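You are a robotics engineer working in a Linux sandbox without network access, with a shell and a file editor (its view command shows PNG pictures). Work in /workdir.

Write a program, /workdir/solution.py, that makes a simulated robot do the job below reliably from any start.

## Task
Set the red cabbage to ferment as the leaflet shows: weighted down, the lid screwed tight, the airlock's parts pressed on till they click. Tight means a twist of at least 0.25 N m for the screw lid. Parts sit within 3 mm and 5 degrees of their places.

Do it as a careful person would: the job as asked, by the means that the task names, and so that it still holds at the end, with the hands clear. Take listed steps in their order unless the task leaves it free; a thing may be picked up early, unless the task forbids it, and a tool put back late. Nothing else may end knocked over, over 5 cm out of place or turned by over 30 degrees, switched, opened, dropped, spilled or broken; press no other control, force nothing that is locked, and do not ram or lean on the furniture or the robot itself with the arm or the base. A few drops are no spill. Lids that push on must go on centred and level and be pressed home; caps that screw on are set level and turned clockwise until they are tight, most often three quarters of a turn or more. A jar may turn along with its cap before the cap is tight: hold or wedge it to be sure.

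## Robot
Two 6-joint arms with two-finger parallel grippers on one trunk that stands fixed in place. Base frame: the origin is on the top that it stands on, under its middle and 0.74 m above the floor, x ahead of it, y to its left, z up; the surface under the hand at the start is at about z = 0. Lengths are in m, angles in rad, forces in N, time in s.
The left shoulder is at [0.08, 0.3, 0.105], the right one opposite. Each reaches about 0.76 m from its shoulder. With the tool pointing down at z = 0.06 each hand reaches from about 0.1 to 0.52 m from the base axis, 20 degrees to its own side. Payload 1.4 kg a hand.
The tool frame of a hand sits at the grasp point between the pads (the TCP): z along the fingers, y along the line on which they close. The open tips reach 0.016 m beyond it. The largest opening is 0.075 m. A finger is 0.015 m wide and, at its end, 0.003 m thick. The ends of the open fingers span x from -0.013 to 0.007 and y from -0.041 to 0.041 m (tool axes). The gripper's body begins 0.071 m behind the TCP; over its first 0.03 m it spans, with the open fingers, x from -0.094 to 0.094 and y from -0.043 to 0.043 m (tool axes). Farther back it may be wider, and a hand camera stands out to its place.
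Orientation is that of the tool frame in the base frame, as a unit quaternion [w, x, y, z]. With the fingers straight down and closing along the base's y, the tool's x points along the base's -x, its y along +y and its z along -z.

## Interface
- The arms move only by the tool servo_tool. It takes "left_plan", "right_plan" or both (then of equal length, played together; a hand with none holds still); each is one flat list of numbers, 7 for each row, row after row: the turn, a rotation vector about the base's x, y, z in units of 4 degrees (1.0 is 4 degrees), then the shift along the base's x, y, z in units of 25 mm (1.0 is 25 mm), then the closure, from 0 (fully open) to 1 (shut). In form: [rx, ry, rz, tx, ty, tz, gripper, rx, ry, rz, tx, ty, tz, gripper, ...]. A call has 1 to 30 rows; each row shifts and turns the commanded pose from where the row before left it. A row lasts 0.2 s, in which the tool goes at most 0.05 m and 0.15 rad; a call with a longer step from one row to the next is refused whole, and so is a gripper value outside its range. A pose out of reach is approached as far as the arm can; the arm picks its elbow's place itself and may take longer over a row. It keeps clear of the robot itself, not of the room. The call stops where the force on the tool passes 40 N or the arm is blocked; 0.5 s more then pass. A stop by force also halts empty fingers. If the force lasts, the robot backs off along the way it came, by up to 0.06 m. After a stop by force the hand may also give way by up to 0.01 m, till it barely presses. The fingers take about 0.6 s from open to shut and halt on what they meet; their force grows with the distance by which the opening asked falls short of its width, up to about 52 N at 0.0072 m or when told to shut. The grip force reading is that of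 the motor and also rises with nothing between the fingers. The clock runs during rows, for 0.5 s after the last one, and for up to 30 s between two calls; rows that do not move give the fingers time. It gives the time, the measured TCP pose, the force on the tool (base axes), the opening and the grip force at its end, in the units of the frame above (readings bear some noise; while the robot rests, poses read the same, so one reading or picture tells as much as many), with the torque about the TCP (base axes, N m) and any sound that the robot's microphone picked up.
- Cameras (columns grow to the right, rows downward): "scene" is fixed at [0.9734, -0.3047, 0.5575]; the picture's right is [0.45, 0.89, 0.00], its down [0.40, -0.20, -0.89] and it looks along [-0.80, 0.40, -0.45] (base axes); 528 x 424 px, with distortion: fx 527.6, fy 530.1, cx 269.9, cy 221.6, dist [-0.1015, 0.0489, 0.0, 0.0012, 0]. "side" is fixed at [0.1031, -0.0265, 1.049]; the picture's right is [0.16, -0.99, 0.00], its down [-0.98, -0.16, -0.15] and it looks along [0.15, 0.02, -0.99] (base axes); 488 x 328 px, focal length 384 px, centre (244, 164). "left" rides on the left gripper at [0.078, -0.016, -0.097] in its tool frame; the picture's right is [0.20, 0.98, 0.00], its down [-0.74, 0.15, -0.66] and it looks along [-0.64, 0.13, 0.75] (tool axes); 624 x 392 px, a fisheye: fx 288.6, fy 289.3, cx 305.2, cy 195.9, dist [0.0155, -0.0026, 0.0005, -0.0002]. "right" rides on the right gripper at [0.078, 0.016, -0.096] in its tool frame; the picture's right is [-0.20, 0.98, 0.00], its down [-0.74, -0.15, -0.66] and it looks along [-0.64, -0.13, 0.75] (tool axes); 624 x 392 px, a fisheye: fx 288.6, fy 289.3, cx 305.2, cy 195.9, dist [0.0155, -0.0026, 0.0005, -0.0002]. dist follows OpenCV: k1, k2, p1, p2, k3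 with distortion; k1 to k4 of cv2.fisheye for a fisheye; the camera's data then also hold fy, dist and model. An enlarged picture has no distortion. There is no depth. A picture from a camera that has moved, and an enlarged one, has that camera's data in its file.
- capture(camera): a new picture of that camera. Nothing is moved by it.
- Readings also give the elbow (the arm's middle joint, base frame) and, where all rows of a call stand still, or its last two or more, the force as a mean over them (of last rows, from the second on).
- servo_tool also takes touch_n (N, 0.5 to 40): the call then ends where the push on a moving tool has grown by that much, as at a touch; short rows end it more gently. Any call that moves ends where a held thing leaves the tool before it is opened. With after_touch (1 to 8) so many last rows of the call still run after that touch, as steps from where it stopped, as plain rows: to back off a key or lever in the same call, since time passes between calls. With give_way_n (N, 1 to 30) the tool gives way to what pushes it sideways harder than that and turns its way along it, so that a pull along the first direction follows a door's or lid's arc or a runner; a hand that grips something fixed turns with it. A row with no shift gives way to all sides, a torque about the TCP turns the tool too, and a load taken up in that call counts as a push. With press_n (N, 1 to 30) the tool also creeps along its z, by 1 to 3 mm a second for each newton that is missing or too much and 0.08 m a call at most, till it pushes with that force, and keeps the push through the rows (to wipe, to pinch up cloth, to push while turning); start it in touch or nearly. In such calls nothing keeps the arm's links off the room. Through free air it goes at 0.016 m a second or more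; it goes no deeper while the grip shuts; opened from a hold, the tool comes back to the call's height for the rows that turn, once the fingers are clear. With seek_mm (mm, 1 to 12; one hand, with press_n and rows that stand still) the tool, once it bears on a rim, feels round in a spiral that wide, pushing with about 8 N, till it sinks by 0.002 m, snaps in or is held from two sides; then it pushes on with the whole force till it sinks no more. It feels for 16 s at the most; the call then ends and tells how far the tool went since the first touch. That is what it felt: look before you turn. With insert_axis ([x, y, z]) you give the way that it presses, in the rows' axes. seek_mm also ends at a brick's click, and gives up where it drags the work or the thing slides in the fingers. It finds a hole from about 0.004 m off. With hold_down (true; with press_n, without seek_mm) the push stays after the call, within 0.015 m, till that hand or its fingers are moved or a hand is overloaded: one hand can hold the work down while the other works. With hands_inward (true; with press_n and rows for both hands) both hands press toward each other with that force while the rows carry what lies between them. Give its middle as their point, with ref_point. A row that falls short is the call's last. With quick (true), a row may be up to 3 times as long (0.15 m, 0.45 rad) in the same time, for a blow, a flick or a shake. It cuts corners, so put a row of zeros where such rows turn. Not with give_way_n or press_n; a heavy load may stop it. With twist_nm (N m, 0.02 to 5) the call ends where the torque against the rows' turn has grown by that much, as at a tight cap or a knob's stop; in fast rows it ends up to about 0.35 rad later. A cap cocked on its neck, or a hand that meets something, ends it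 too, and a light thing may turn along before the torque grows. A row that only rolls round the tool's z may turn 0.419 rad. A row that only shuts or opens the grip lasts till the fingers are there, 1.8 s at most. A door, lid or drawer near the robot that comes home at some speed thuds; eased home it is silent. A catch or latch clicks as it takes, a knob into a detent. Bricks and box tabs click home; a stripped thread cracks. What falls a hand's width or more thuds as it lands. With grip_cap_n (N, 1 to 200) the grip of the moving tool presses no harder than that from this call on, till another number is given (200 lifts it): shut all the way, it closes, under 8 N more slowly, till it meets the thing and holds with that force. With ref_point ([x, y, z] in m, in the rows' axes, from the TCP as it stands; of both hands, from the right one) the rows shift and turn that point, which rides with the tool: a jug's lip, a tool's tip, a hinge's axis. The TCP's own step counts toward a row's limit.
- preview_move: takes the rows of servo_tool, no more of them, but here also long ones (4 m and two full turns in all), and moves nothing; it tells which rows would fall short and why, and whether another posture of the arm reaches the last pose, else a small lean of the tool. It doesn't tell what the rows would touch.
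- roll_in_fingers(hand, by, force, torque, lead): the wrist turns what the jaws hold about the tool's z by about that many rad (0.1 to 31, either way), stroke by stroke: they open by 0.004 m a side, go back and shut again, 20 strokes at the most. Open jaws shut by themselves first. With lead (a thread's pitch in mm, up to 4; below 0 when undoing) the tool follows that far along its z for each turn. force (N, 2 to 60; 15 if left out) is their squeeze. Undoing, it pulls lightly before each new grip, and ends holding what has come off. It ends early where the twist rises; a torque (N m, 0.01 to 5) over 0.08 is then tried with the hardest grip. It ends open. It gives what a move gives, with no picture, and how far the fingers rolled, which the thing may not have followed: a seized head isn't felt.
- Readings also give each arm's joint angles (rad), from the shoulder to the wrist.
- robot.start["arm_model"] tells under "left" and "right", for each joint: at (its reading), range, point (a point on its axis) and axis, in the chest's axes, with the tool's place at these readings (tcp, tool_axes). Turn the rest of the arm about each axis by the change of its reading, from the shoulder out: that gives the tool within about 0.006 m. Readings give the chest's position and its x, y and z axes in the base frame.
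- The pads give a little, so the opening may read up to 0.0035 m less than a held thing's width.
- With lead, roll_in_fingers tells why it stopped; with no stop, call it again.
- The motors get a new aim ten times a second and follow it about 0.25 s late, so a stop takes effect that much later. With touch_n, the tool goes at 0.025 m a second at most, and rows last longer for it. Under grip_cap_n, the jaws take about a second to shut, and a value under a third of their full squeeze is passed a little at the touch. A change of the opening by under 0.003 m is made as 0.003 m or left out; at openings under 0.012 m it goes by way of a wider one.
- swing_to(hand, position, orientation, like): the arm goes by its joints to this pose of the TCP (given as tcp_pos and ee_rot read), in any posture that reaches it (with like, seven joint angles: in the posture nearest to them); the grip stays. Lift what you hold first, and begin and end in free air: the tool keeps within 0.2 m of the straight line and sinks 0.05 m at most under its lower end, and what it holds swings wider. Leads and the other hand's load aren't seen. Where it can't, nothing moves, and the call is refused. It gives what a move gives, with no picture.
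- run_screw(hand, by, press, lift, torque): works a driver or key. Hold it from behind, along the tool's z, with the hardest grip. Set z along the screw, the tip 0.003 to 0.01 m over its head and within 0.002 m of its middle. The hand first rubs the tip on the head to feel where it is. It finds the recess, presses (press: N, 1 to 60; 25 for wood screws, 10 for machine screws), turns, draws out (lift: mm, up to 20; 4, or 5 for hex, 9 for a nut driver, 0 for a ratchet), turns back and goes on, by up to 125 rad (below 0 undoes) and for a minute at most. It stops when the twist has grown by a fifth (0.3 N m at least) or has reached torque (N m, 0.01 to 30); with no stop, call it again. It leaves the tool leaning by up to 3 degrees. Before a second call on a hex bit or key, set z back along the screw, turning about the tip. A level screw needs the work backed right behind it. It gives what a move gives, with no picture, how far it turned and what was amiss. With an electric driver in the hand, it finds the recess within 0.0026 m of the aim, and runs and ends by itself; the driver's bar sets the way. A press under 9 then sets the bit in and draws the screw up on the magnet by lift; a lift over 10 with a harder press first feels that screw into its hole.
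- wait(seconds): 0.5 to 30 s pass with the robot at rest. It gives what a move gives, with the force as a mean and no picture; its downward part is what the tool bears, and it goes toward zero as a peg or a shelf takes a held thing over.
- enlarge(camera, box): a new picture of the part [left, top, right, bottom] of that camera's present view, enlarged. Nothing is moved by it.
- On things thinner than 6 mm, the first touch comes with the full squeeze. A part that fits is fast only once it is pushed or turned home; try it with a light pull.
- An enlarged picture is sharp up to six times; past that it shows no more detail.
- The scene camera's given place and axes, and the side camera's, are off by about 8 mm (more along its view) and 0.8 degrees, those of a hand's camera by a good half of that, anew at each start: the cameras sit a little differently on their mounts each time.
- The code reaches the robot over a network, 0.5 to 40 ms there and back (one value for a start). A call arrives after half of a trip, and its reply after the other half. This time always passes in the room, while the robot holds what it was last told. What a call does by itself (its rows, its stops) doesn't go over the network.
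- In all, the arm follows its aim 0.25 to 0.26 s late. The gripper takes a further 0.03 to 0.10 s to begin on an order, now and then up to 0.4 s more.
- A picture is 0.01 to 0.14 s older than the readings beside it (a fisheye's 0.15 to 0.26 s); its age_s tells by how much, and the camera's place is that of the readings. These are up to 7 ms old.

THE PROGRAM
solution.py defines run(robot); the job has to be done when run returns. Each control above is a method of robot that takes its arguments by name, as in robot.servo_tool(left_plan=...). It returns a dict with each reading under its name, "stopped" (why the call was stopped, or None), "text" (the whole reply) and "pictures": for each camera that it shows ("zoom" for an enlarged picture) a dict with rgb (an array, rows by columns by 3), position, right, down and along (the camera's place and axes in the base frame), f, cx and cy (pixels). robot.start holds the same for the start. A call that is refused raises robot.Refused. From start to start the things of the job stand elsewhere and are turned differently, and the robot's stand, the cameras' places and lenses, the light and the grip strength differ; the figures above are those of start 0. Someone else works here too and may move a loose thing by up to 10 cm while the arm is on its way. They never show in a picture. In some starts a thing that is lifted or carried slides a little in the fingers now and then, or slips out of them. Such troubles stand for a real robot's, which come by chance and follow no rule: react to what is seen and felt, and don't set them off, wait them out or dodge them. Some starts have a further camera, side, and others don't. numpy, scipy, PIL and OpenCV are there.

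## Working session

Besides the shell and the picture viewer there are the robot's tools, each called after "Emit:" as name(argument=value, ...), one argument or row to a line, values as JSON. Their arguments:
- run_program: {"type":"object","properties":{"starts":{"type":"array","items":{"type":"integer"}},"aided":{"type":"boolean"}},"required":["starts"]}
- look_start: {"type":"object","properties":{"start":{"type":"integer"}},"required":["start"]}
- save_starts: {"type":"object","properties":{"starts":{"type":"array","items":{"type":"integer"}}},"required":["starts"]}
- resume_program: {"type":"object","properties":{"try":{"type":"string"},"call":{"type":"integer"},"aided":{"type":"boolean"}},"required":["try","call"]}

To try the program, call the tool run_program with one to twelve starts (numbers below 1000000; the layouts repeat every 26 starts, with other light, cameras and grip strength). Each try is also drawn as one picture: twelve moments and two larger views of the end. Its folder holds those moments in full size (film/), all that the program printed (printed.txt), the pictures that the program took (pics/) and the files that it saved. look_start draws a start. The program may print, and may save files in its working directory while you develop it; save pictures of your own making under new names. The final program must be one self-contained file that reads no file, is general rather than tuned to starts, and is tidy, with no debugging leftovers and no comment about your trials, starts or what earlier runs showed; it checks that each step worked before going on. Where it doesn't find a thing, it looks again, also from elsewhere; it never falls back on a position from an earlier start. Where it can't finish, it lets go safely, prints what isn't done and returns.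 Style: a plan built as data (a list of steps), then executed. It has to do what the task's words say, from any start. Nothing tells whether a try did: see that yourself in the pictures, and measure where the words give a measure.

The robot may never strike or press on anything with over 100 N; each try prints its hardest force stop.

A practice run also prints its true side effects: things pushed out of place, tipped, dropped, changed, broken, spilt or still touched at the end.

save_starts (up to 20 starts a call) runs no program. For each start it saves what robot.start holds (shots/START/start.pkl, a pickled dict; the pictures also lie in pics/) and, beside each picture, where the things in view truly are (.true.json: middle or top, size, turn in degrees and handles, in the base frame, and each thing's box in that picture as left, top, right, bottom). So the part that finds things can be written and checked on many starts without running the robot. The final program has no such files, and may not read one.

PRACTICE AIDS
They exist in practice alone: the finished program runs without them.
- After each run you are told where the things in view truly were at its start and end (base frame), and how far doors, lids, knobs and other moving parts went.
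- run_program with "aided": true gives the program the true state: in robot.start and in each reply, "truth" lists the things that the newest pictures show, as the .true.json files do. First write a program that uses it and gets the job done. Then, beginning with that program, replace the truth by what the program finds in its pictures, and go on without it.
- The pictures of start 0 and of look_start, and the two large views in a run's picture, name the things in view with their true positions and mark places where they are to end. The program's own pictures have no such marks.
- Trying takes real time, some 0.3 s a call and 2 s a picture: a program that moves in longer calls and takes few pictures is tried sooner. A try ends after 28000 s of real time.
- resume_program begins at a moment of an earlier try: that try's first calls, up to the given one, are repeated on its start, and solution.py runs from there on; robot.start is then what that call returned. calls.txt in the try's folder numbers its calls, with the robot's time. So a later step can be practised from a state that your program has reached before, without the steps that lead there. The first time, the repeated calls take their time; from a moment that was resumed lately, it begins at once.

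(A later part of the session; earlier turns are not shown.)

```bash
cd /workdir && wc -l src/*.py && cat src/a_head.py
```

```text
  186 src/a_head.py
  268 src/b_vision.py
  179 src/c_arm.py
  269 src/d_world.py
  133 src/e_pilot.py
   93 src/f_lookout.py
  254 src/g_job.py
 1382 total
"""Assembles the fermenting jar in the leaflet's order.

Every part is a solid of revolution, so it is found by fitting its outline to the edges in a hand
camera's picture. The same fits feed one Kalman filter that also learns how far the arms and their
cameras lie from where they are read. One hand works while the other one watches from the side.
"""
from dataclasses import dataclass

import cv2
import numpy as np
from scipy.spatial import ConvexHull
from scipy.spatial.transform import Rotation

MM = 0.001
DEG = np.pi / 180
UP = np.array([0.0, 0.0, 1.0])
BOARD_TOP = 12 * MM
BLOCK_TOP = 40 * MM
FULL_OPENING = 75 * MM
PADS = np.array([1.5, 0, 8.5]) * MM   # where the fingers hold a part, in the tool's frame


# ---------------------------------------------------------------- the parts and the plan

@dataclass(frozen=True)
class Kind:
    """A part's shape as (radius, height) polylines, and how it is held. Lengths are in mm."""
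    solid: tuple
    clear: tuple = ()        # polylines that hide nothing: glass and printed lines
    hue: tuple = ()          # range of its hue in degrees, if it has a strong colour
    plain: float = 1         # how well its outline shows
    rest: float = 0          # height of its foot over the board while it waits
    grip_width: float = 0
    grip_height: float = 0   # of the pads over its foot
    grip_side: float = 0     # of the grasp from its axis
    grip_force: float = 20


KINDS = {
    "jar": Kind(
        solid=((0, 1.4), (52.2, 1.4), (52.2, 13.1), (46.8, 13.1), (46.8, 113), (0, 113)),
        clear=(((50, 13.1), (50, 159.4), (46, 159.4)),), hue=(285, 350), plain=0.6),
    "plate": Kind(
        solid=((0, 0), (43, 0), (44.5, 1.4), (44.5, 4.6), (4.9, 4.6), (4.9, 39.7), (3, 42.7),
               (0, 42.7)),
        grip_width=10, grip_height=27, grip_force=30),
    "weight": Kind(
        solid=((5.9, 2), (7.9, 0), (23.9, 0), (25.9, 1.8), (25.9, 12.6), (23.9, 14.6), (7.9, 14.6),
               (5.9, 12.6), (5.9, 2)),
        grip_width=52, grip_height=9, grip_force=30),
    "gasket": Kind(
        solid=((40.4, 0), (43.3, 0), (45.5, 3), (45.5, 7.3), (49.5, 7.3), (49.5, 9.6), (40.4, 9.6),
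               (40.4, 0)),
        hue=(185, 230), grip_width=9, grip_height=8.5, grip_side=45, grip_force=15),
    "lid": Kind(
        solid=((0, 0), (55.25, 0), (55.25, 18.5), (54.25, 19.6), (18.55, 19.6), (18.55, 42.7),
               (16.9, 43.8), (10.5, 43.8), (8.9, 42.2), (8.9, 20)),
        grip_width=36, grip_height=35, grip_force=45),
    "ring": Kind(
        solid=((19.9, 1.1), (21, 0), (27.9, 0), (27.9, 9.5), (19.9, 9.5), (19.9, 1.1)),
        hue=(75, 165), grip_width=56, grip_height=8, grip_force=15),
    "bung": Kind(
        solid=((0, 0), (7.3, 0), (8.4, 1.5), (8.4, 14), (13, 14), (13, 24.9), (12, 26), (6.5, 26),
               (4.5, 23.9), (4.5, 14)),
        hue=(2, 22), rest=14, grip_width=26, grip_height=23, grip_force=30),
    "cup": Kind(
        solid=((0, 0), (3, 0), (4.4, 2), (4.4, 21), (5.5, 24.2), (5.5, 63.3), (4, 65.1), (0, 65.1)),
        clear=(((17, 21.2), (17, 24.2), (17, 45), (17, 46.1), (17, 72.2), (16.1, 73), (14.7, 72.6),
                (14.7, 24.2)),),
        rest=7, grip_width=34, grip_height=45, grip_force=25),
    "float": Kind(
        solid=((0, 0), (10.5, 0), (10.5, 29.7), (0, 31)),
        hue=(38, 65), grip_width=21, grip_height=25, grip_force=12),
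    "cap": Kind(
        solid=((0, 0), (20.4, 0), (20.4, 10.8), (19.5, 11.8), (0, 11.8)),
        hue=(-15, 12), grip_width=41, grip_height=9, grip_force=20),
}


@dataclass(frozen=True)
class Step:
    """One picture of the leaflet. Heights are those of the part's foot over the base's, in mm."""
    part: str
    base: str
    action: str
    mouth: float   # where the part first meets the base
    seat: float    # where it is home
    fall: float = 0   # how far it slides on by itself where the fingers cannot follow
    ease: float = 6   # how far each finger opens to let go


PLAN = [
    Step("plate", "jar", "lay", mouth=160, seat=113.2),
    Step("weight 1", "plate", "lay", mouth=42.7, seat=4.8, fall=6, ease=3),
    Step("weight 2", "plate", "lay", mouth=42.7, seat=19.7, fall=1, ease=4),
    Step("gasket", "jar", "lay", mouth=160, seat=152.7, fall=1),
    Step("lid", "jar", "screw", mouth=162.3, seat=145, fall=7),
    Step("ring", "lid", "lay", mouth=43.8, seat=19.7),
    Step("bung", "lid", "press", mouth=43.8, seat=29.8, fall=3),
    Step("cup", "bung", "press", mouth=26, seat=5, fall=3),
    Step("float", "cup", "lay", mouth=73, seat=37, fall=19),
    Step("cap", "cup", "press", mouth=73, seat=64, fall=3),
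]


class Setback(Exception):
    """Something did not work; the step may be tried again."""


# ---------------------------------------------------------------- geometry

def rot(vector):
    return cv2.Rodrigues(np.asarray(vector, float))[0]


def rotvec(matrix):
    return Rotation.from_matrix(matrix).as_rotvec()


def unit(v):
    return v / (np.linalg.norm(v, axis=-1, keepdims=True) + 1e-12)


def angle_between(a, b):
    return float(np.arccos(np.clip(a @ b, -1, 1)))


def turn_onto(a, b):
    """The smallest rotation that takes the direction a to the direction b."""
    return rot(unit(np.cross(a, b)) * angle_between(a, b))


def attitude(heading, tilt):
    """Tool axes with the fingers raised from straight down by tilt, toward heading."""
    return rot([0, 0, heading]) @ rot([0, -tilt, 0]) @ np.diag([-1.0, 1.0, -1.0])


def spread(across, up, tilt=0.0, spin=0.0):
    """Covariance of a twist (shift, turn) from standard deviations."""
    return np.diag([across, across, up, tilt, tilt, spin]) ** 2


def transfer(lever, axes=np.eye(3)):
    """Takes a twist given in these axes to the base's axes and to a pivot that lies lever away."""
    matrix = np.kron(np.eye(2), axes)
    matrix[:3, 3:] = np.cross(axes.T, lever).T
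    return matrix


class Pose:
    def __init__(self, p=(0, 0, 0), R=np.eye(3)):
        self.p, self.R = np.array(p, float), R

    def __matmul__(self, other):
        return Pose(self.p + self.R @ other.p, self.R @ other.R)

    def __add__(self, shift):
        return Pose(self.p + shift, self.R)

    @property
    def axis(self):
        return self.R[:, 2]

    def inverse(self):
        return Pose(-self.p @ self.R, self.R.T)

    def outer(self, points):
        return self.p + np.asarray(points) @ self.R.T

    def inner(self, points):
        return (points - self.p) @ self.R

    def moved(self, twist, pivot=None):
        pivot = self.p if pivot is None else pivot
        turn = rot(twist[3:])
        return Pose(pivot + twist[:3] + turn @ (self.p - pivot), turn @ self.R)

    def twist_to(self, other):
        return np.r_[other.p - self.p, rotvec(other.R @ self.R.T)]


def camera_pose(picture):
    axes = np.c_[picture["right"], picture["down"], picture["along"]]
    return Pose(picture["position"], Rotation.from_matrix(axes).as_matrix())
```

```bash
cd /workdir && cat src/g_job.py
```

```text
# ---------------------------------------------------------------- the job

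@dataclass
class Grasp:
    arm: Arm
    hold: Pose            # the tool in the part's frame
    attitude: np.ndarray  # the tool's axes while it puts the part in


def hold_of(kind, spin, tilt, side):
    axes = attitude(spin, tilt)
    pads = kind.grip_height * MM * UP + side * kind.grip_side * MM * axes[:, 1]
    return Pose(pads - axes @ PADS, axes)


def opening_for(part, gap=9):
    return min((part.kind.grip_width + 2 * gap) * MM, FULL_OPENING)


class Job:
    STROKE = 75 * DEG
    LEAD = 4.2 * MM
    ATTEMPTS = 6

    def __init__(self, robot):
        self.troubles = (Setback, robot.Refused)
        self.world = World([Arm(robot, "left"), Arm(robot, "right")])
        self.pilot = Pilot(self.world)
        self.lookout = Lookout(self.world, self.pilot)
        self.worker = self.world.arms[0]

    def grasps(self, arm, part, base, step, tilt):
        """Grasps at this tilt that suit both taking the part and putting it in, with their costs."""
        world, kind, opening = self.world, part.kind, opening_for(part)
        sweep = [-self.STROKE / 2, self.STROKE / 2] if step.action == "screw" else [0]
        for side in (-1, 1) if kind.grip_side else (0,):
            def putting(spin):
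                tools = [hold_of(kind, spin + turn, tilt, side) + base.pose.outer(height * MM * UP)
                         for height in (step.mouth + 12, step.seat) for turn in sweep]
                return self.pilot.awkwardness(arm, tools, opening,
                                              [part, *world.arms, *world.assembly()])

            put_cost, heading = cheapest(putting, arm.heading(base.pose.p), 15 * DEG, 1)
            for turn in np.arange(-108, 109, 12) * DEG if put_cost < np.inf else ():
                hold = hold_of(kind, arm.heading(part.pose.p) + turn, tilt, side)
                tool = part.pose @ hold
                cost = self.pilot.awkwardness(arm, [tool], opening, [part, *world.arms])
                if cost < np.inf:
                    repeats = sum(np.linalg.norm(rotvec(tool.R @ R.T)) < 0.35 for R in part.tried)
                    cost += put_cost + 3 * tilt + 0.2 * turn ** 2 + 0.3 * repeats ** 2
                    cost += 3 * self.pilot.obscurity(arm, tool + 12 * MM * UP, part)
                    yield cost, Grasp(arm, hold, attitude(heading + sweep[-1], tilt))

    def choose_grasp(self, part, base, step):
        for arm in sorted(self.world.arms, key=lambda a: np.linalg.norm(a.foot - part.pose.p)):
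            options = []
            for tilt in np.arange(10, 61, 5) * DEG:
                options += self.grasps(arm, part, base, step, tilt)
                if len(options) > 45:
                    break
            for _, grasp in sorted(options, key=lambda option: option[0]):
                lowest = part.pose @ grasp.hold + 4 * MM * unit(arm.foot - part.pose.p)
                if arm.reaches(self.world.reading_for(arm, lowest)):
                    return grasp
        raise Setback(f"no hand reaches the {part.name}")

    def take(self, part, grasp):
        world, arm = self.world, grasp.arm
        hover = part.shape.height - part.kind.grip_height * MM + 30 * MM
        part.tried.append((part.pose @ grasp.hold).R)
        self.pilot.travel(arm, part.pose @ grasp.hold + hover * UP, opening_for(part))
        for heights in ((hover, 12 * MM), (12 * MM, MM)):
            expected = part.pose.p
            world.unsettle(part)
            self.lookout.locate(arm, part)
            if np.linalg.norm(part.pose.p - expected) > 12 * MM:
                raise Setback(f"the {part.name} has been moved")
            tools = [part.pose @ grasp.hold + height * UP for height in heights]
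            self.pilot.glide(arm, *tools, pace=10 * MM, rest=1)
        self.pilot.settle(arm, part.pose @ grasp.hold, tolerance=MM)
        part.grasp = grasp
        self.seize(part)
        self.pilot.rise(arm, (40 if part.kind.rest else 15) * MM)

    def seize(self, part):
        """Shuts the fingers on a part, which brings it midway between them."""
        arm, middle = part.grasp.arm, part.grasp.hold.outer(PADS)
        arm.grip(part.kind.grip_force)
        held = self.world.tool(arm).inverse() @ part.pose
        self.world.put(part, held + [0, -held.outer(middle)[1], 0], np.zeros((6, 6)), holder=arm)
        self.world.unsettle(part, 0.7)
        part.fitted = False
        self.check_held(part)

    def is_held(self, part):
        return abs(part.holder.opening - part.kind.grip_width * MM) < 5 * MM

    def check_held(self, part):
        if not self.is_held(part):
            raise Setback(f"the {part.name} is not between the fingers")

    def tool_for(self, part, base, height, axes):
        """The tool's pose that holds the part upright at a height over the base's foot."""
        axes = turn_onto(axes @ part.pose.axis, UP) @ axes
        return Pose(base.pose.outer(height * MM * UP) - axes @ part.pose.p, axes)

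    def offer(self, part, base, step):
        """Brings the part right over its base."""
        world, arm, axes = self.world, part.holder, part.grasp.attitude
        self.pilot.travel(arm, self.tool_for(part, base, step.mouth + 22, axes))
        for height, doubt in ((step.mouth + 9, 1), (step.mouth + 2.5, 0.4)):
            self.check_held(part)
            world.unsettle(base, doubt)
            world.unsettle(part, doubt)
            seen = self.lookout.watch([world.partner(arm), arm], part, base)
            if base not in seen:
                world.forget(base)
            if len(seen) < 2:
                raise Setback(f"the {part.name} is not seen over the {base.name}")
            self.pilot.settle(arm, self.tool_for(part, base, height, axes), part.pose.p, 2 * doubt * MM)

    def placing(self, part, base):
        """A part's height over its base's foot and offset from its axis (mm), and its lean."""
        pose = self.world.pose(part)
        x, y, z = base.pose.inner(pose.p) / MM
        return z, np.hypot(x, y), angle_between(pose.axis, UP)

    def is_in(self, part, base, step):
        height, offset, lean = self.placing(part, base)
        return step.seat - 8 < height < step.mouth - 2 and offset < 5 and lean < 12 * DEG

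    def lower(self, part, base, height):
        arm = part.holder
        tool = self.world.tool(arm) + (height - self.placing(part, base)[0]) * MM * UP
        self.pilot.glide(arm, tool, pace=4 * MM, rest=1)

    def glance(self, part, base):
        """Has both hands see how a part sits on its base."""
        if part.holder:
            self.world.strain(part.holder)
            self.world.unsettle(part)
        self.world.unsettle(base, 0.4)
        return self.lookout.watch([self.world.partner(self.worker), self.worker], part, base)

    def insert(self, part, base, step):
        """Lowers the part as far as it goes freely, making sure that it has cleared the rim."""
        lowest = step.seat + step.fall
        self.lower(part, base, max(step.mouth - 7, lowest))
        self.glance(part, base)
        if not self.is_in(part, base, step):
            raise Setback(f"the {part.name} is caught on the {base.name}")
        self.lower(part, base, lowest)

    def let_go(self, part, base, height, gap):
        part.holder.open(opening_for(part, gap))
        self.world.put(part, Pose(base.pose.outer(height * MM * UP)),
                       spread(MM, 2 * MM, 1.5 * DEG), base=base)
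        part.fitted = True

    def release(self, part, base, step):
        world, arm = self.world, part.holder
        self.let_go(part, base, step.seat, step.ease)
        top = max(each.pose.p[2] + each.shape.height for each in world.assembly())
        self.pilot.rise(arm, top + 28 * MM - world.tool(arm).p[2])
        self.glance(part, base)

    def lay(self, part, base, step):
        self.release(part, base, step)

    def press(self, part, base, step):
        arm = part.holder
        self.glance(part, base)
        asked = arm.reading
        home = asked + -step.fall * MM * UP
        for force in (8, 14, 20, 26):
            loaded = arm.bearing_down(home, force)
            reply = arm.play([loaded], start=asked, pace=8 * MM, rest=1)
            asked = loaded
            self.glance(part, base)
            if "click" in reply["text"]:
                break
        arm.play([home], start=asked, pace=15 * MM)
        self.release(part, base, step)

    def arc(self, arm, pivot, angle, lead=0.0):
        """Poses, as the motors read them, that swing the tool about an upright axis."""
        tool, angles = self.world.tool(arm), np.linspace(0, angle, int(abs(angle) / (6.5 * DEG)) + 2)
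        screw = np.r_[lead / (2 * np.pi) * UP, UP]
        return [self.world.reading_for(arm, tool.moved(a * screw, pivot)) for a in angles]

    def regrip(self, part, base):
        arm, axes = part.grasp.arm, part.grasp.attitude
        self.lookout.watch([arm], part, base)
        middle = part.pose.outer(part.kind.grip_height * MM * UP)
        self.pilot.settle(arm, Pose(middle - axes @ PADS, axes), tolerance=MM)
        self.seize(part)

    def screw(self, part, base, step):
        arm, world = part.holder, self.world
        for stroke in range(14):
            pivot = world.pose(part).outer(part.kind.grip_height * MM * UP)
            arc = self.arc(arm, pivot, -self.STROKE, self.LEAD)
            loaded = [arm.bearing_down(pose, 12) for pose in arc]
            arm.play(loaded[:1], start=arc[0], pace=15 * MM)
            reply = arm.play(loaded[1:], start=loaded[0], twist_nm=0.45)
            if reply["stopped"]:
                self.glance(part, base)
                break
            arm.play(arc[-1:], start=loaded[-1], pace=20 * MM)
            self.let_go(part, base, self.placing(part, base)[0], 9)
            self.glance(part, base)
            arm.play([each + 2 * MM * UP for each in self.arc(arm, part.pose.p, self.STROKE)[1:]], rest=1)
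            self.regrip(part, base)
        self.release(part, base, step)

    def carry_out(self, step):
        part, base = self.world.parts[step.part], self.world.parts[step.base]
        self.lookout.search(self.worker)
        if part.pose is None or base.pose is None:
            raise Setback("not found")
        if not part.holder:
            grasp = self.choose_grasp(part, base, step)
            self.worker = grasp.arm
            self.lookout.stand_by(self.world.partner(grasp.arm))
            self.take(part, grasp)
        self.offer(part, base, step)
        self.insert(part, base, step)
        getattr(self, step.action)(part, base, step)

    def recover(self):
        """Finds out whether the working hand still holds its part."""
        arm = self.worker
        if part := self.world.load(arm):
            arm.play([], rest=2)
            if not self.is_held(part):
                self.world.forget(part)
                arm.open(opening_for(part))

    def work(self, plan):
        for step in plan:
            for _ in range(self.ATTEMPTS):
                if self.world.parts[step.part].fitted:
                    break
                try:
                    self.recover()
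                    self.carry_out(step)
                except self.troubles as trouble:
                    print(trouble)
            if not self.world.parts[step.part].fitted:
                return


def run(robot):
    Job(robot).work(PLAN)
```

```bash
cd /workdir && cat src/b_vision.py src/c_arm.py
```

```text
# ---------------------------------------------------------------- shapes and pictures

class Revolved:
    """A solid of revolution about its z axis."""

    def __init__(self, kind):
        self.solid = np.array(kind.solid) * MM
        self.lines = [self.solid] + [np.array(line) * MM for line in kind.clear]
        corners = np.unique(np.vstack(self.lines), axis=0)
        self.radius, self.height = corners.max(axis=0)
        self.size = max(self.radius, self.height / 2)
        wide, high = (corners > np.array([self.radius, self.height]) - 3.5 * MM).T
        self.shoulders = {(self.radius, corners[wide, 1].max()), (corners[high, 0].max(), self.height)}

    def edges(self, eye, spacing):
        """Points and tangents on its rims and on its outline as seen from eye."""
        rows = []
        bearing, away = np.arctan2(eye[1], eye[0]), np.hypot(eye[0], eye[1]) + 1e-9
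        for line in self.lines:
            for r, z in np.unique(line[line[:, 0] > 0], axis=0):
                a = np.linspace(0, 2 * np.pi, int(np.clip(6.3 * r / spacing, 10, 400)), False)
                cos, sin = np.cos(a), np.sin(a)
                rows.append(np.c_[r * cos, r * sin, z + 0 * a, -sin, cos, 0 * a])
            for (r0, z0), (r1, z1) in zip(line, line[1:]):
                count = int(abs(z1 - z0) * away / np.linalg.norm(eye) / spacing)
                graze = (r0 + (r1 - r0) * (eye[2] - z0) / (z1 - z0)) / away if count else 1
                if abs(graze) < 1:
                    for a in bearing + np.arccos(graze) * np.array([-1, 1]):
                        out = np.array([np.cos(a), np.sin(a), 0])
                        rows.append(segment(r0 * out + z0 * UP, r1 * out + z1 * UP, count))
        return np.hsplit(np.vstack(rows), 2)

    def hides(self, points, eye):
        x, y, z = points.T
        dx, dy, dz = unit(eye - points).T
        hidden = np.zeros(len(points), bool)
        for (r0, z0), (r1, z1) in zip(self.solid, self.solid[1:]):
            if z0 == z1:
                t = (z0 - z) / (dz + 1e-12)
                r = np.hypot(x + t * dx, y + t * dy)
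                hidden |= (t > 0.6 * MM) & ((r - r0) * (r - r1) < 0)
                continue
            slope = (r1 - r0) / (z1 - z0)
            r, dr = r0 + slope * (z - z0), slope * dz
            a, b = dx * dx + dy * dy - dr * dr + 1e-12, x * dx + y * dy - r * dr
            square = b * b - a * (x * x + y * y - r * r)
            for t in (np.outer([-1, 1], np.sqrt(np.abs(square))) - b) / a:
                height = z + t * dz
                hidden |= (square > 0) & (t > 0.6 * MM) & ((height - z0) * (height - z1) < 0)
        return hidden


class Fingers:
    """The two fingers at some opening, in the tool's frame."""
    OUTLINE = MM * np.array([(6.8, 22.8, -59.5), (8.6, 20.9, -51), (8.2, 6.3, -15.2),
                             (7.8, 1.7, 12.1), (6.5, -0.5, 13), (-5, -0.9, 11.3),
                             (-43.8, 0.9, -33.5)])
    SECTIONS = [[(x, y, z) for x in (back, 9.5) for y in (-1, thick)]
                for back, thick, z in ((-5, 3, 14), (-30, 7.5, -15), (-70, 27, -60))]
    HULLS = [ConvexHull(MM * np.array(a + b)).equations for a, b in zip(SECTIONS, SECTIONS[1:])]
    height = 0.0

    def __init__(self, opening):
        self.half = np.array([0, opening / 2, 0])

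    def edges(self, eye, spacing):
        rows = []
        for side in (-1, 1):
            corners = (self.OUTLINE + self.half) * [1, side, 1]
            for a, b in zip(corners, corners[1:]):
                rows.append(segment(a, b, int(1.5 * np.linalg.norm(b - a) / spacing) + 2))
        return np.hsplit(np.vstack(rows), 2)

    def hides(self, points, eye):
        hidden = np.zeros(len(points), bool)
        for mirror in ([1, 1, 1], [1, -1, 1]):
            for planes in self.HULLS:
                outside = (points * mirror - self.half) @ planes[:, :3].T + planes[:, 3]
                rate = ((eye - points) * mirror) @ planes[:, :3].T + 1e-12
                enter = np.where(rate < 0, -outside / rate, 0).max(axis=1, initial=0)
                leave = np.where(rate > 0, -outside / rate, 1).min(axis=1, initial=1)
                hidden |= enter < leave
        return hidden


def segment(a, b, count):
    share = (np.arange(count)[:, None] + 0.5) / count
    return np.c_[a + share * (b - a), np.tile(unit(b - a), (count, 1))]


@dataclass
class Match:
    """How a shape has to move to lie on a picture's edges."""
    twist: np.ndarray
    information: np.ndarray
    support: float = 0.0


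class View:
    """An enlarged picture from a hand's camera. Poses are given in the camera's frame."""
    DIRECTIONS = 12
    FEWEST_POINTS = 25
    LENIENCE = 1.6   # the search goes this much farther than the doubt suggests

    def __init__(self, picture):
        self.f = picture["f"]
        self.centre = np.array([picture["cx"], picture["cy"]]) - 0.5
        self.image = cv2.GaussianBlur(np.asarray(picture["rgb"], np.float32), (0, 0), 0.8)
        self.size = np.array(self.image.shape[1::-1])
        self.maps = {}

    def project(self, points):
        return self.centre + self.f * points[..., :2] / np.maximum(points[..., 2:], MM)

    def shows(self, points):
        pixels = self.project(points)
        return ((pixels > 4) & (pixels < self.size - 5)).all(axis=-1)

    def motion(self, points, pivot):
        """Pixels that each point moves per unit of twist about pivot."""
        shift = np.zeros((len(points), 2, 3))
        shift[:, 0, 0] = shift[:, 1, 1] = 1
        shift[:, :, 2] = -points[:, :2] / points[:, 2:]
        shift *= self.f / points[:, 2, None, None]
        return np.concatenate([shift, np.cross((points - pivot)[:, None], shift)], axis=2)

    def outline(self, shape, pose, screens=(), spacing=5):
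        """Visible edge points of a shape, with their normals in the picture."""
        distance = np.linalg.norm(pose.outer(shape.height * UP))
        points, tangents = shape.edges(pose.inverse().p, spacing * distance / self.f)
        points, tangents = pose.outer(points), tangents @ pose.R.T
        keep = np.flatnonzero(self.shows(points))
        for screen, place in [(shape, pose), *screens][isinstance(shape, Fingers):]:
            keep = keep[~screen.hides(place.inner(points[keep]), place.inverse().p)]
        points = points[keep]
        along = unit(self.project(points + 1e-4 * tangents[keep]) - self.project(points))
        return points, along[:, ::-1] * [-1, 1]

    @staticmethod
    def strength(gradient, brightness):
        return gradient ** 2 / (gradient ** 2 + (0.02 * (brightness + 40)) ** 2)

    def edges_across(self, pixels, normals, reach):
        """Offsets and strengths of the edges met along each normal."""
        steps = np.arange(-reach - 2, reach + 3)
        lines = pixels[:, None] + steps[:, None] * normals[:, None]
        aside = normals[:, None, ::-1] * [1, -1]
        colour = np.mean([cv2.remap(self.image, np.float32(lines + k * aside), None,
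                                    cv2.INTER_LINEAR, borderMode=cv2.BORDER_REPLICATE)
                          for k in (-2, 0, 2)], axis=0)
        slope = np.linalg.norm(colour[:, 2:] - colour[:, :-2], axis=2) / 2
        before, here, after = slope[:, :-2], slope[:, 1:-1], slope[:, 2:]
        peak = (here > before) & (here >= after)
        fine = peak * 0.5 * (before - after) / np.minimum(before - 2 * here + after, -1e-6)
        return steps[2:-2] + fine, peak * self.strength(here, colour[:, 2:-2].mean(axis=2))

    def edge_maps(self, slack):
        """Edge strength for each direction, widened by slack pixels."""
        if not self.maps:
            gx, gy = (cv2.Sobel(self.image, -1, k, 1 - k) / 8 for k in (1, 0))
            cos, sin = (gx * gx - gy * gy).sum(axis=2), 2 * (gx * gy).sum(axis=2)
            slope, angle = np.sqrt(np.hypot(cos, sin)), np.arctan2(sin, cos) / 2
            y, x = np.indices(slope.shape, dtype=np.float32)
            edge = self.strength(slope, self.image.mean(axis=2))
            for k in (-1, 1):
                edge *= slope >= cv2.remap(slope, x + k * np.cos(angle), y + k * np.sin(angle), 1)
            self.maps[0] = [np.float32(edge * np.clip(6 * np.cos(2 * (angle - a)) - 4.5, 0, 1))
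                            for a in np.linspace(0, np.pi, self.DIRECTIONS, False, dtype="f")]
        if slack not in self.maps:
            box = np.ones((2 * slack + 1,) * 2, np.uint8)
            wide = np.array([cv2.blur(cv2.dilate(m, box), (2 * slack - 1,) * 2)
                             for m in self.maps[0]])
            self.maps[slack] = wide - 0.5 * np.roll(wide, self.DIRECTIONS // 2, axis=0)
        return self.maps[slack]

    def rough_support(self, pixels, normals, slack):
        """Edge strength near each of several placings of one outline."""
        angle = np.arctan2(normals[:, 1], normals[:, 0])
        direction = np.round(angle * self.DIRECTIONS / np.pi).astype(int) % self.DIRECTIONS
        x, y = (np.clip(pixels[..., k] + 0.5, 0, self.size[k] - 1).astype(int) for k in (0, 1))
        return self.edge_maps(slack)[direction, y, x].mean(axis=-1)

    def match(self, shape, pose, covariance, screens=()):
        """The likeliest twist about the shape's origin, given the twist's covariance."""
        points, normals = self.outline(shape, pose, screens)
        if len(points) < self.FEWEST_POINTS:
            return Match(np.zeros(6), np.zeros((6, 6)))
        some = slice(None, None, len(points) // 200 + 1)
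        root, prior = np.linalg.cholesky(covariance), np.linalg.inv(covariance)
        lenient = prior / self.LENIENCE ** 2
        seeds = self.seeds(points[some], normals[some], pose.p, self.LENIENCE * root)
        best = max((self.refine(shape, pose, lenient, screens, seed) for seed in seeds),
                   key=lambda m: m.support - 0.004 * m.twist @ lenient @ m.twist)
        twist = np.linalg.solve(best.information + prior, (best.information + lenient) @ best.twist)
        return Match(twist, best.information, best.support)

    def seeds(self, points, normals, pivot, root, slack=4):
        """A few distinct twists that roughly fit, from a random search that narrows down."""
        pixels = np.float32(self.project(points))
        motion = self.motion(points, pivot) @ root
        across = np.einsum("ni,nij->nj", normals, motion)
        power, modes = np.linalg.eigh(across.T @ across / len(points))
        scale = np.sqrt(np.maximum(power, 1e-9))
        motion = np.float32(motion @ modes).reshape(-1, 6)

        def score(z):
            placings = pixels + (np.float32(z) @ motion.T).reshape(*z.shape[:-1], -1, 2)
            return self.rough_support(placings, normals, slack) - 0.003 * (z * z).sum(axis=-1)

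        random = np.random.default_rng(0)
        z = random.normal(size=(int(np.clip(8 * power[-1], 300, 9000)), 6))
        z *= np.where(scale > 0.4 * scale[-1], 1.3, 0.8)
        scores = score(z)
        for keep, stride in ((80, 1.2), (50, 0.8), (40, 0.5), (30, 0.3)):
            jitter = random.normal(size=(keep, 30, 6)) * np.minimum(stride * slack / scale, 0.7)
            jitter[:, 0] = 0
            brood = z[np.argsort(-scores)[:keep], None] + jitter
            scores = score(brood)
            z, scores = brood[np.arange(keep), scores.argmax(axis=1)], scores.max(axis=1)
        chosen = [np.zeros(6)]
        for candidate in z[np.argsort(-scores)]:
            if all(np.linalg.norm((candidate - c) * scale) > 0.6 * slack for c in chosen):
                chosen.append(candidate)
        return [root @ modes @ c for c in chosen[:5]]

    def refine(self, shape, pose, prior, screens, twist):
        for width in (3, 2, 1.2, 0.8):
            moved = pose.moved(twist)
            points, normals = self.outline(shape, moved, screens)
            if len(points) < self.FEWEST_POINTS:
                return Match(twist, np.zeros((6, 6)))
            offsets, strengths = self.edges_across(self.project(points), normals, int(3 * width + 2))
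            rows = np.einsum("ni,nij->nj", normals, self.motion(points, moved.p))
            change = np.zeros(6)
            for _ in range(8):
                miss = offsets - (rows @ change)[:, None]
                pull = strengths * np.exp(-0.5 * (miss / width) ** 2)
                total = pull.sum(axis=1)
                aim = (pull * offsets).sum(axis=1) / (total + 1e-9)
                weight = 0.3 * total / (total + 0.25) / width ** 2
                information = rows.T @ (rows * weight[:, None])
                change = np.linalg.solve(information + prior,
                                         rows.T @ (weight * aim) - prior @ twist)
            twist = twist + change
        return Match(twist, information, self.support(shape, pose.moved(twist), screens))

    def support(self, shape, pose, screens):
        """The share of the outline that has an edge under it, beyond what chance would give."""
        points, normals = self.outline(shape, pose, screens)
        if len(points) < self.FEWEST_POINTS:
            return 0.0
        pixels = self.project(points)
        outward = np.sign(((pixels - pixels.mean(axis=0)) * normals).sum(axis=1, keepdims=True))
        offsets, strengths = self.edges_across(pixels, normals * outward, 20)

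        def share(aside):
            return (strengths * np.exp(-0.5 * ((offsets - aside) / 1.2) ** 2)).max(axis=1).mean()

        chance = np.median([share(aside) for aside in range(6, 20, 2)])
        return (share(0) - chance) / (1 - chance)

    def has_hue(self, points, hue):
        x, y = np.moveaxis(np.clip(self.project(points), 0, self.size - 1).astype(int), -1, 0)
        hsv = cv2.cvtColor(self.image[y, x].reshape(-1, 1, 3) / 255, cv2.COLOR_RGB2HSV)[:, 0]
        fits = ((hsv[:, 0] - hue[0]) % 360 < hue[1] - hue[0]) & (hsv[:, 1] > 0.2)
        return fits.reshape(x.shape)


# ---------------------------------------------------------------- an arm as its motors tell it

class Arm:
    JOINTS = [0, 1, 3, 4, 5, 6]
    LIMIT_MARGIN = 0.05
    ROWS_PER_CALL = 30
    STIFFNESS = np.array([350, 350, 350, 13, 13, 10])   # N m per rad
    FINGER = MM * np.array([(5, 1, 10, 3), (-3, 1, 9, 3), (4, 2, -2, 4), (-12, 2, -2, 4),
                            (4, 3, -15, 5), (-22, 3, -15, 5)]
                           + [(x, 7, -32, 8) for x in (2, -17, -35)]
                           + [(x, 12, -55, 14) for x in (-2, -28, -54, -80)])
    HAND = MM * np.array([(x, y, -78, 20) for x in (-15, -45, -75) for y in (-30, 30)]
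                         + [(-44, 0, -110, 35), (-44, 0, -160, 40)])

    def __init__(self, robot, name):
        self.robot, self.name = robot, name
        model, chest = robot.start["arm_model"][name], np.array(robot.start["chest position"])
        self.home = np.array(model["at"])[self.JOINTS]
        self.low, self.high = np.array(model["range"])[self.JOINTS].T
        self.points = np.array(model["point"])[self.JOINTS] + chest
        self.axes = unit(np.array(model["axis"])[self.JOINTS])
        tool_axes = Rotation.from_matrix(np.array(model["tool_axes"]).T).as_matrix()
        self.tool = Pose(chest + model["tcp"], tool_axes)
        self.foot = self.points[0] * [1, 1, 0]
        self.side = np.sign(self.foot[1])
        self.closure = 0.0
        self.note(robot.start)
        self.lens = robot.start["pictures"][name]
        self.mount = self.reading.inverse() @ camera_pose(self.lens)

    def note(self, reply):
        turn = Rotation.from_quat(np.roll(reply[self.name + "_ee_rot"], -1))
        self.reading = Pose(reply[self.name + "_tcp_pos"], turn.as_matrix())
        self.joints = np.array(reply[self.name + "_joint angles"])[self.JOINTS]
        self.opening = reply[self.name + "_width"]
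        self.force = np.array(reply[self.name + "_wrist_force"])
        self.torque = np.array(reply[self.name + "_torque"])

    def heading(self, point):
        return np.arctan2(point[1] - self.foot[1], point[0] - self.foot[0])

    def links(self, joints):
        """The frame at each joint, then the tool's."""
        frames, carried = [], Pose()
        for point, axis, change in zip(self.points, self.axes, joints - self.home):
            frames.append(Pose(carried.outer(point), carried.R))
            turn = rot(axis * change)
            carried = carried @ Pose(point - turn @ point, turn)
        return frames + [carried @ self.tool]

    def jacobian(self, links):
        axes = np.array([link.R @ axis for link, axis in zip(links, self.axes)])
        levers = links[-1].p - np.array([link.p for link in links[:-1]])
        return np.c_[np.cross(axes, levers), axes].T

    def solve(self, pose):
        """Joint angles for a pose, and how far they stay from their limits (below 0: no reach)."""
        joints = self.home.copy()
        joints[0] = self.heading(pose.p) * self.axes[0, 2]
        for _ in range(25):
            links = self.links(joints)
            miss, J = links[-1].twist_to(pose), self.jacobian(links)
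            if np.abs(miss).max() < 1e-5:
                room = np.minimum(joints - self.low, self.high - joints)
                return joints, room.min() - self.LIMIT_MARGIN
            change = np.linalg.solve(J.T @ J + 1e-6 * np.eye(6), J.T @ miss)
            joints = joints + change * min(1, 0.5 / np.abs(change).max())
        return joints, -1.0

    def within_limits(self, joints):
        return np.clip(joints, self.low + self.LIMIT_MARGIN, self.high - self.LIMIT_MARGIN)

    def ascent(self, joints, height):
        """Postures that raise the tool straight up, as far as the joints allow."""
        postures = [joints]
        while len(postures) < 20:
            links = self.links(postures[-1])
            rise, J = min(height - links[-1].p[2], 25 * MM), self.jacobian(links)
            if rise < 2 * MM:
                break
            change = np.linalg.solve(J.T @ J + 3e-4 * np.eye(6), J[2] * rise)
            postures.append(self.within_limits(postures[-1] + change))
        return postures

    def error_modes(self, joints):
        """The tool's twist for one standard deviation of each way in which an arm is off."""
        links = self.links(joints)
        J, tool = self.jacobian(links), links[-1]
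        masses = [(1, 1.4, (links[1].p + links[2].p) / 2), (2, 1.0, (links[2].p + links[3].p) / 2),
                  (3, 0.45, links[4].p), (5, 1.0, tool.outer([-0.044, 0, -0.11]))]
        load = [sum(9.8 * mass * np.cross(UP, place - links[j].p) @ J[3:, j]
                    for last, mass, place in masses if last >= j) for j in range(6)]
        modes = [J * [0.015, 0.015, 0.015, 0.04, 0.04, 0.04],
                 J * load * [0, 0.002, 0.002, 0.008, 0.015, 0.01]]
        for link, shift in zip(links, (3, 1, 1, 1, 1, 1, 6)):
            modes.append(transfer(tool.p - link.p, link.R) * ([shift * MM] * 3 + [0.003] * 3))
        return np.hstack(modes)

    def spheres(self, tool, opening):
        """The fingers, and the rest of the hand, as spheres (x, y, z, radius)."""
        finger = self.FINGER + [0, opening / 2, 0, 0]
        camera = self.mount.outer([0, 0, -14 * MM])
        stalk = [(*(camera + [-0.04, 0, -0.008]), 0.014), (*camera, 0.019)]
        groups = [np.vstack([finger, finger * [1, -1, 1, 1]]), np.vstack([self.HAND, stalk])]
        return [np.c_[tool.outer(group[:, :3]), group[:, 3]] for group in groups]

    def bearing_down(self, pose, force):
        """What to ask of the soft joints so that the tool, held at pose, pushes straight down."""
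        joints = self.solve(pose)[0]
        J = transfer(pose.R @ PADS) @ self.jacobian(self.links(joints))
        return self.links(self.within_limits(joints - force * J[2] / self.STIFFNESS))[-1]

    def rows(self, poses, start, pace):
        """Rows that lead through poses (as the motors read them), none longer than pace."""
        rows = []
        for last, pose in zip([start, *poses], poses):
            shift, turn = np.split(last.twist_to(pose), 2)
            count = int(max(np.linalg.norm(shift), 0.3 * np.linalg.norm(turn)) / pace) + 1
            rows += [[*turn / (4 * DEG * count), *shift / (25 * MM * count), self.closure]] * count
        return rows

    def plan(self, rows):
        return {self.name + "_plan": np.ravel(rows).astype(float).tolist()}

    def reaches(self, pose):
        """Whether the robot itself, which keeps clear of its own body, would go there."""
        postures = np.linspace(self.joints, self.solve(pose)[0], 4)[1:]
        rows = self.rows([self.links(joints)[-1] for joints in postures], self.reading, np.inf)
        return "fall short" not in self.robot.preview_move(**self.plan(rows))["text"]

    def play(self, poses, rest=0, pace=38 * MM, start=None, **options):
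        """Runs through poses. Start is the pose last asked for, where that is not the present one."""
        rows = self.rows(poses, start or self.reading, pace) + [[0] * 6 + [self.closure]] * rest
        for first in range(0, len(rows), self.ROWS_PER_CALL):
            plan = self.plan(rows[first:first + self.ROWS_PER_CALL])
            reply = self.robot.servo_tool(**plan, **options)
            self.note(reply)
            if "twist" in (reply["stopped"] or "") or "torque" in (reply["stopped"] or ""):
                break
            if reply["stopped"] or "out of reach" in reply["text"]:
                raise Setback(reply["stopped"] or f"the {self.name} hand cannot reach")
        return reply

    def nudge(self, shift, lever):
        """Shifts a point of the tool a little. The wrist is left out, as it sticks."""
        J = self.jacobian(self.links(self.joints))[:, :3]
        change = np.linalg.solve((transfer(lever) @ J)[:3], shift)
        self.play([self.reading.moved(J @ change)])

    def aim_opening(self, opening):
        """The fingers go there along with the next move."""
        self.closure = float(np.clip(1 - opening / FULL_OPENING, 0, 1))

    def open(self, opening):
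        self.aim_opening(opening)
        self.play([], rest=1)

    def grip(self, force):
        self.aim_opening(0)
        self.play([], rest=2, grip_cap_n=force)

    def photograph(self, rays):
        """An enlarged picture of the directions given in the camera's frame."""
        lens = self.lens
        aside = np.hypot(rays[:, :1], rays[:, 1:2]) + 1e-9
        off_axis = np.arctan2(aside, rays[:, 2:])
        if lens.get("model") != "fisheye":
            off_axis = np.tan(np.minimum(off_axis, 1.3))
        pixels = [lens["cx"], lens["cy"]] + lens["f"] * off_axis * rays[:, :2] / aside
        size = np.array(lens["rgb"].shape[1::-1])
        low, high = np.clip([pixels.min(axis=0), pixels.max(axis=0)], 0, size)
        half = np.clip((high - low) / 2, 50, 175)
        middle = np.clip((low + high) / 2, half, size - half)
        box = [int(v) for v in np.r_[middle - half, middle + half]]
        picture = self.robot.enlarge(camera=self.name, box=box)["pictures"]["zoom"]
        self.reading = camera_pose(picture) @ self.mount.inverse()
        return View(picture)
```

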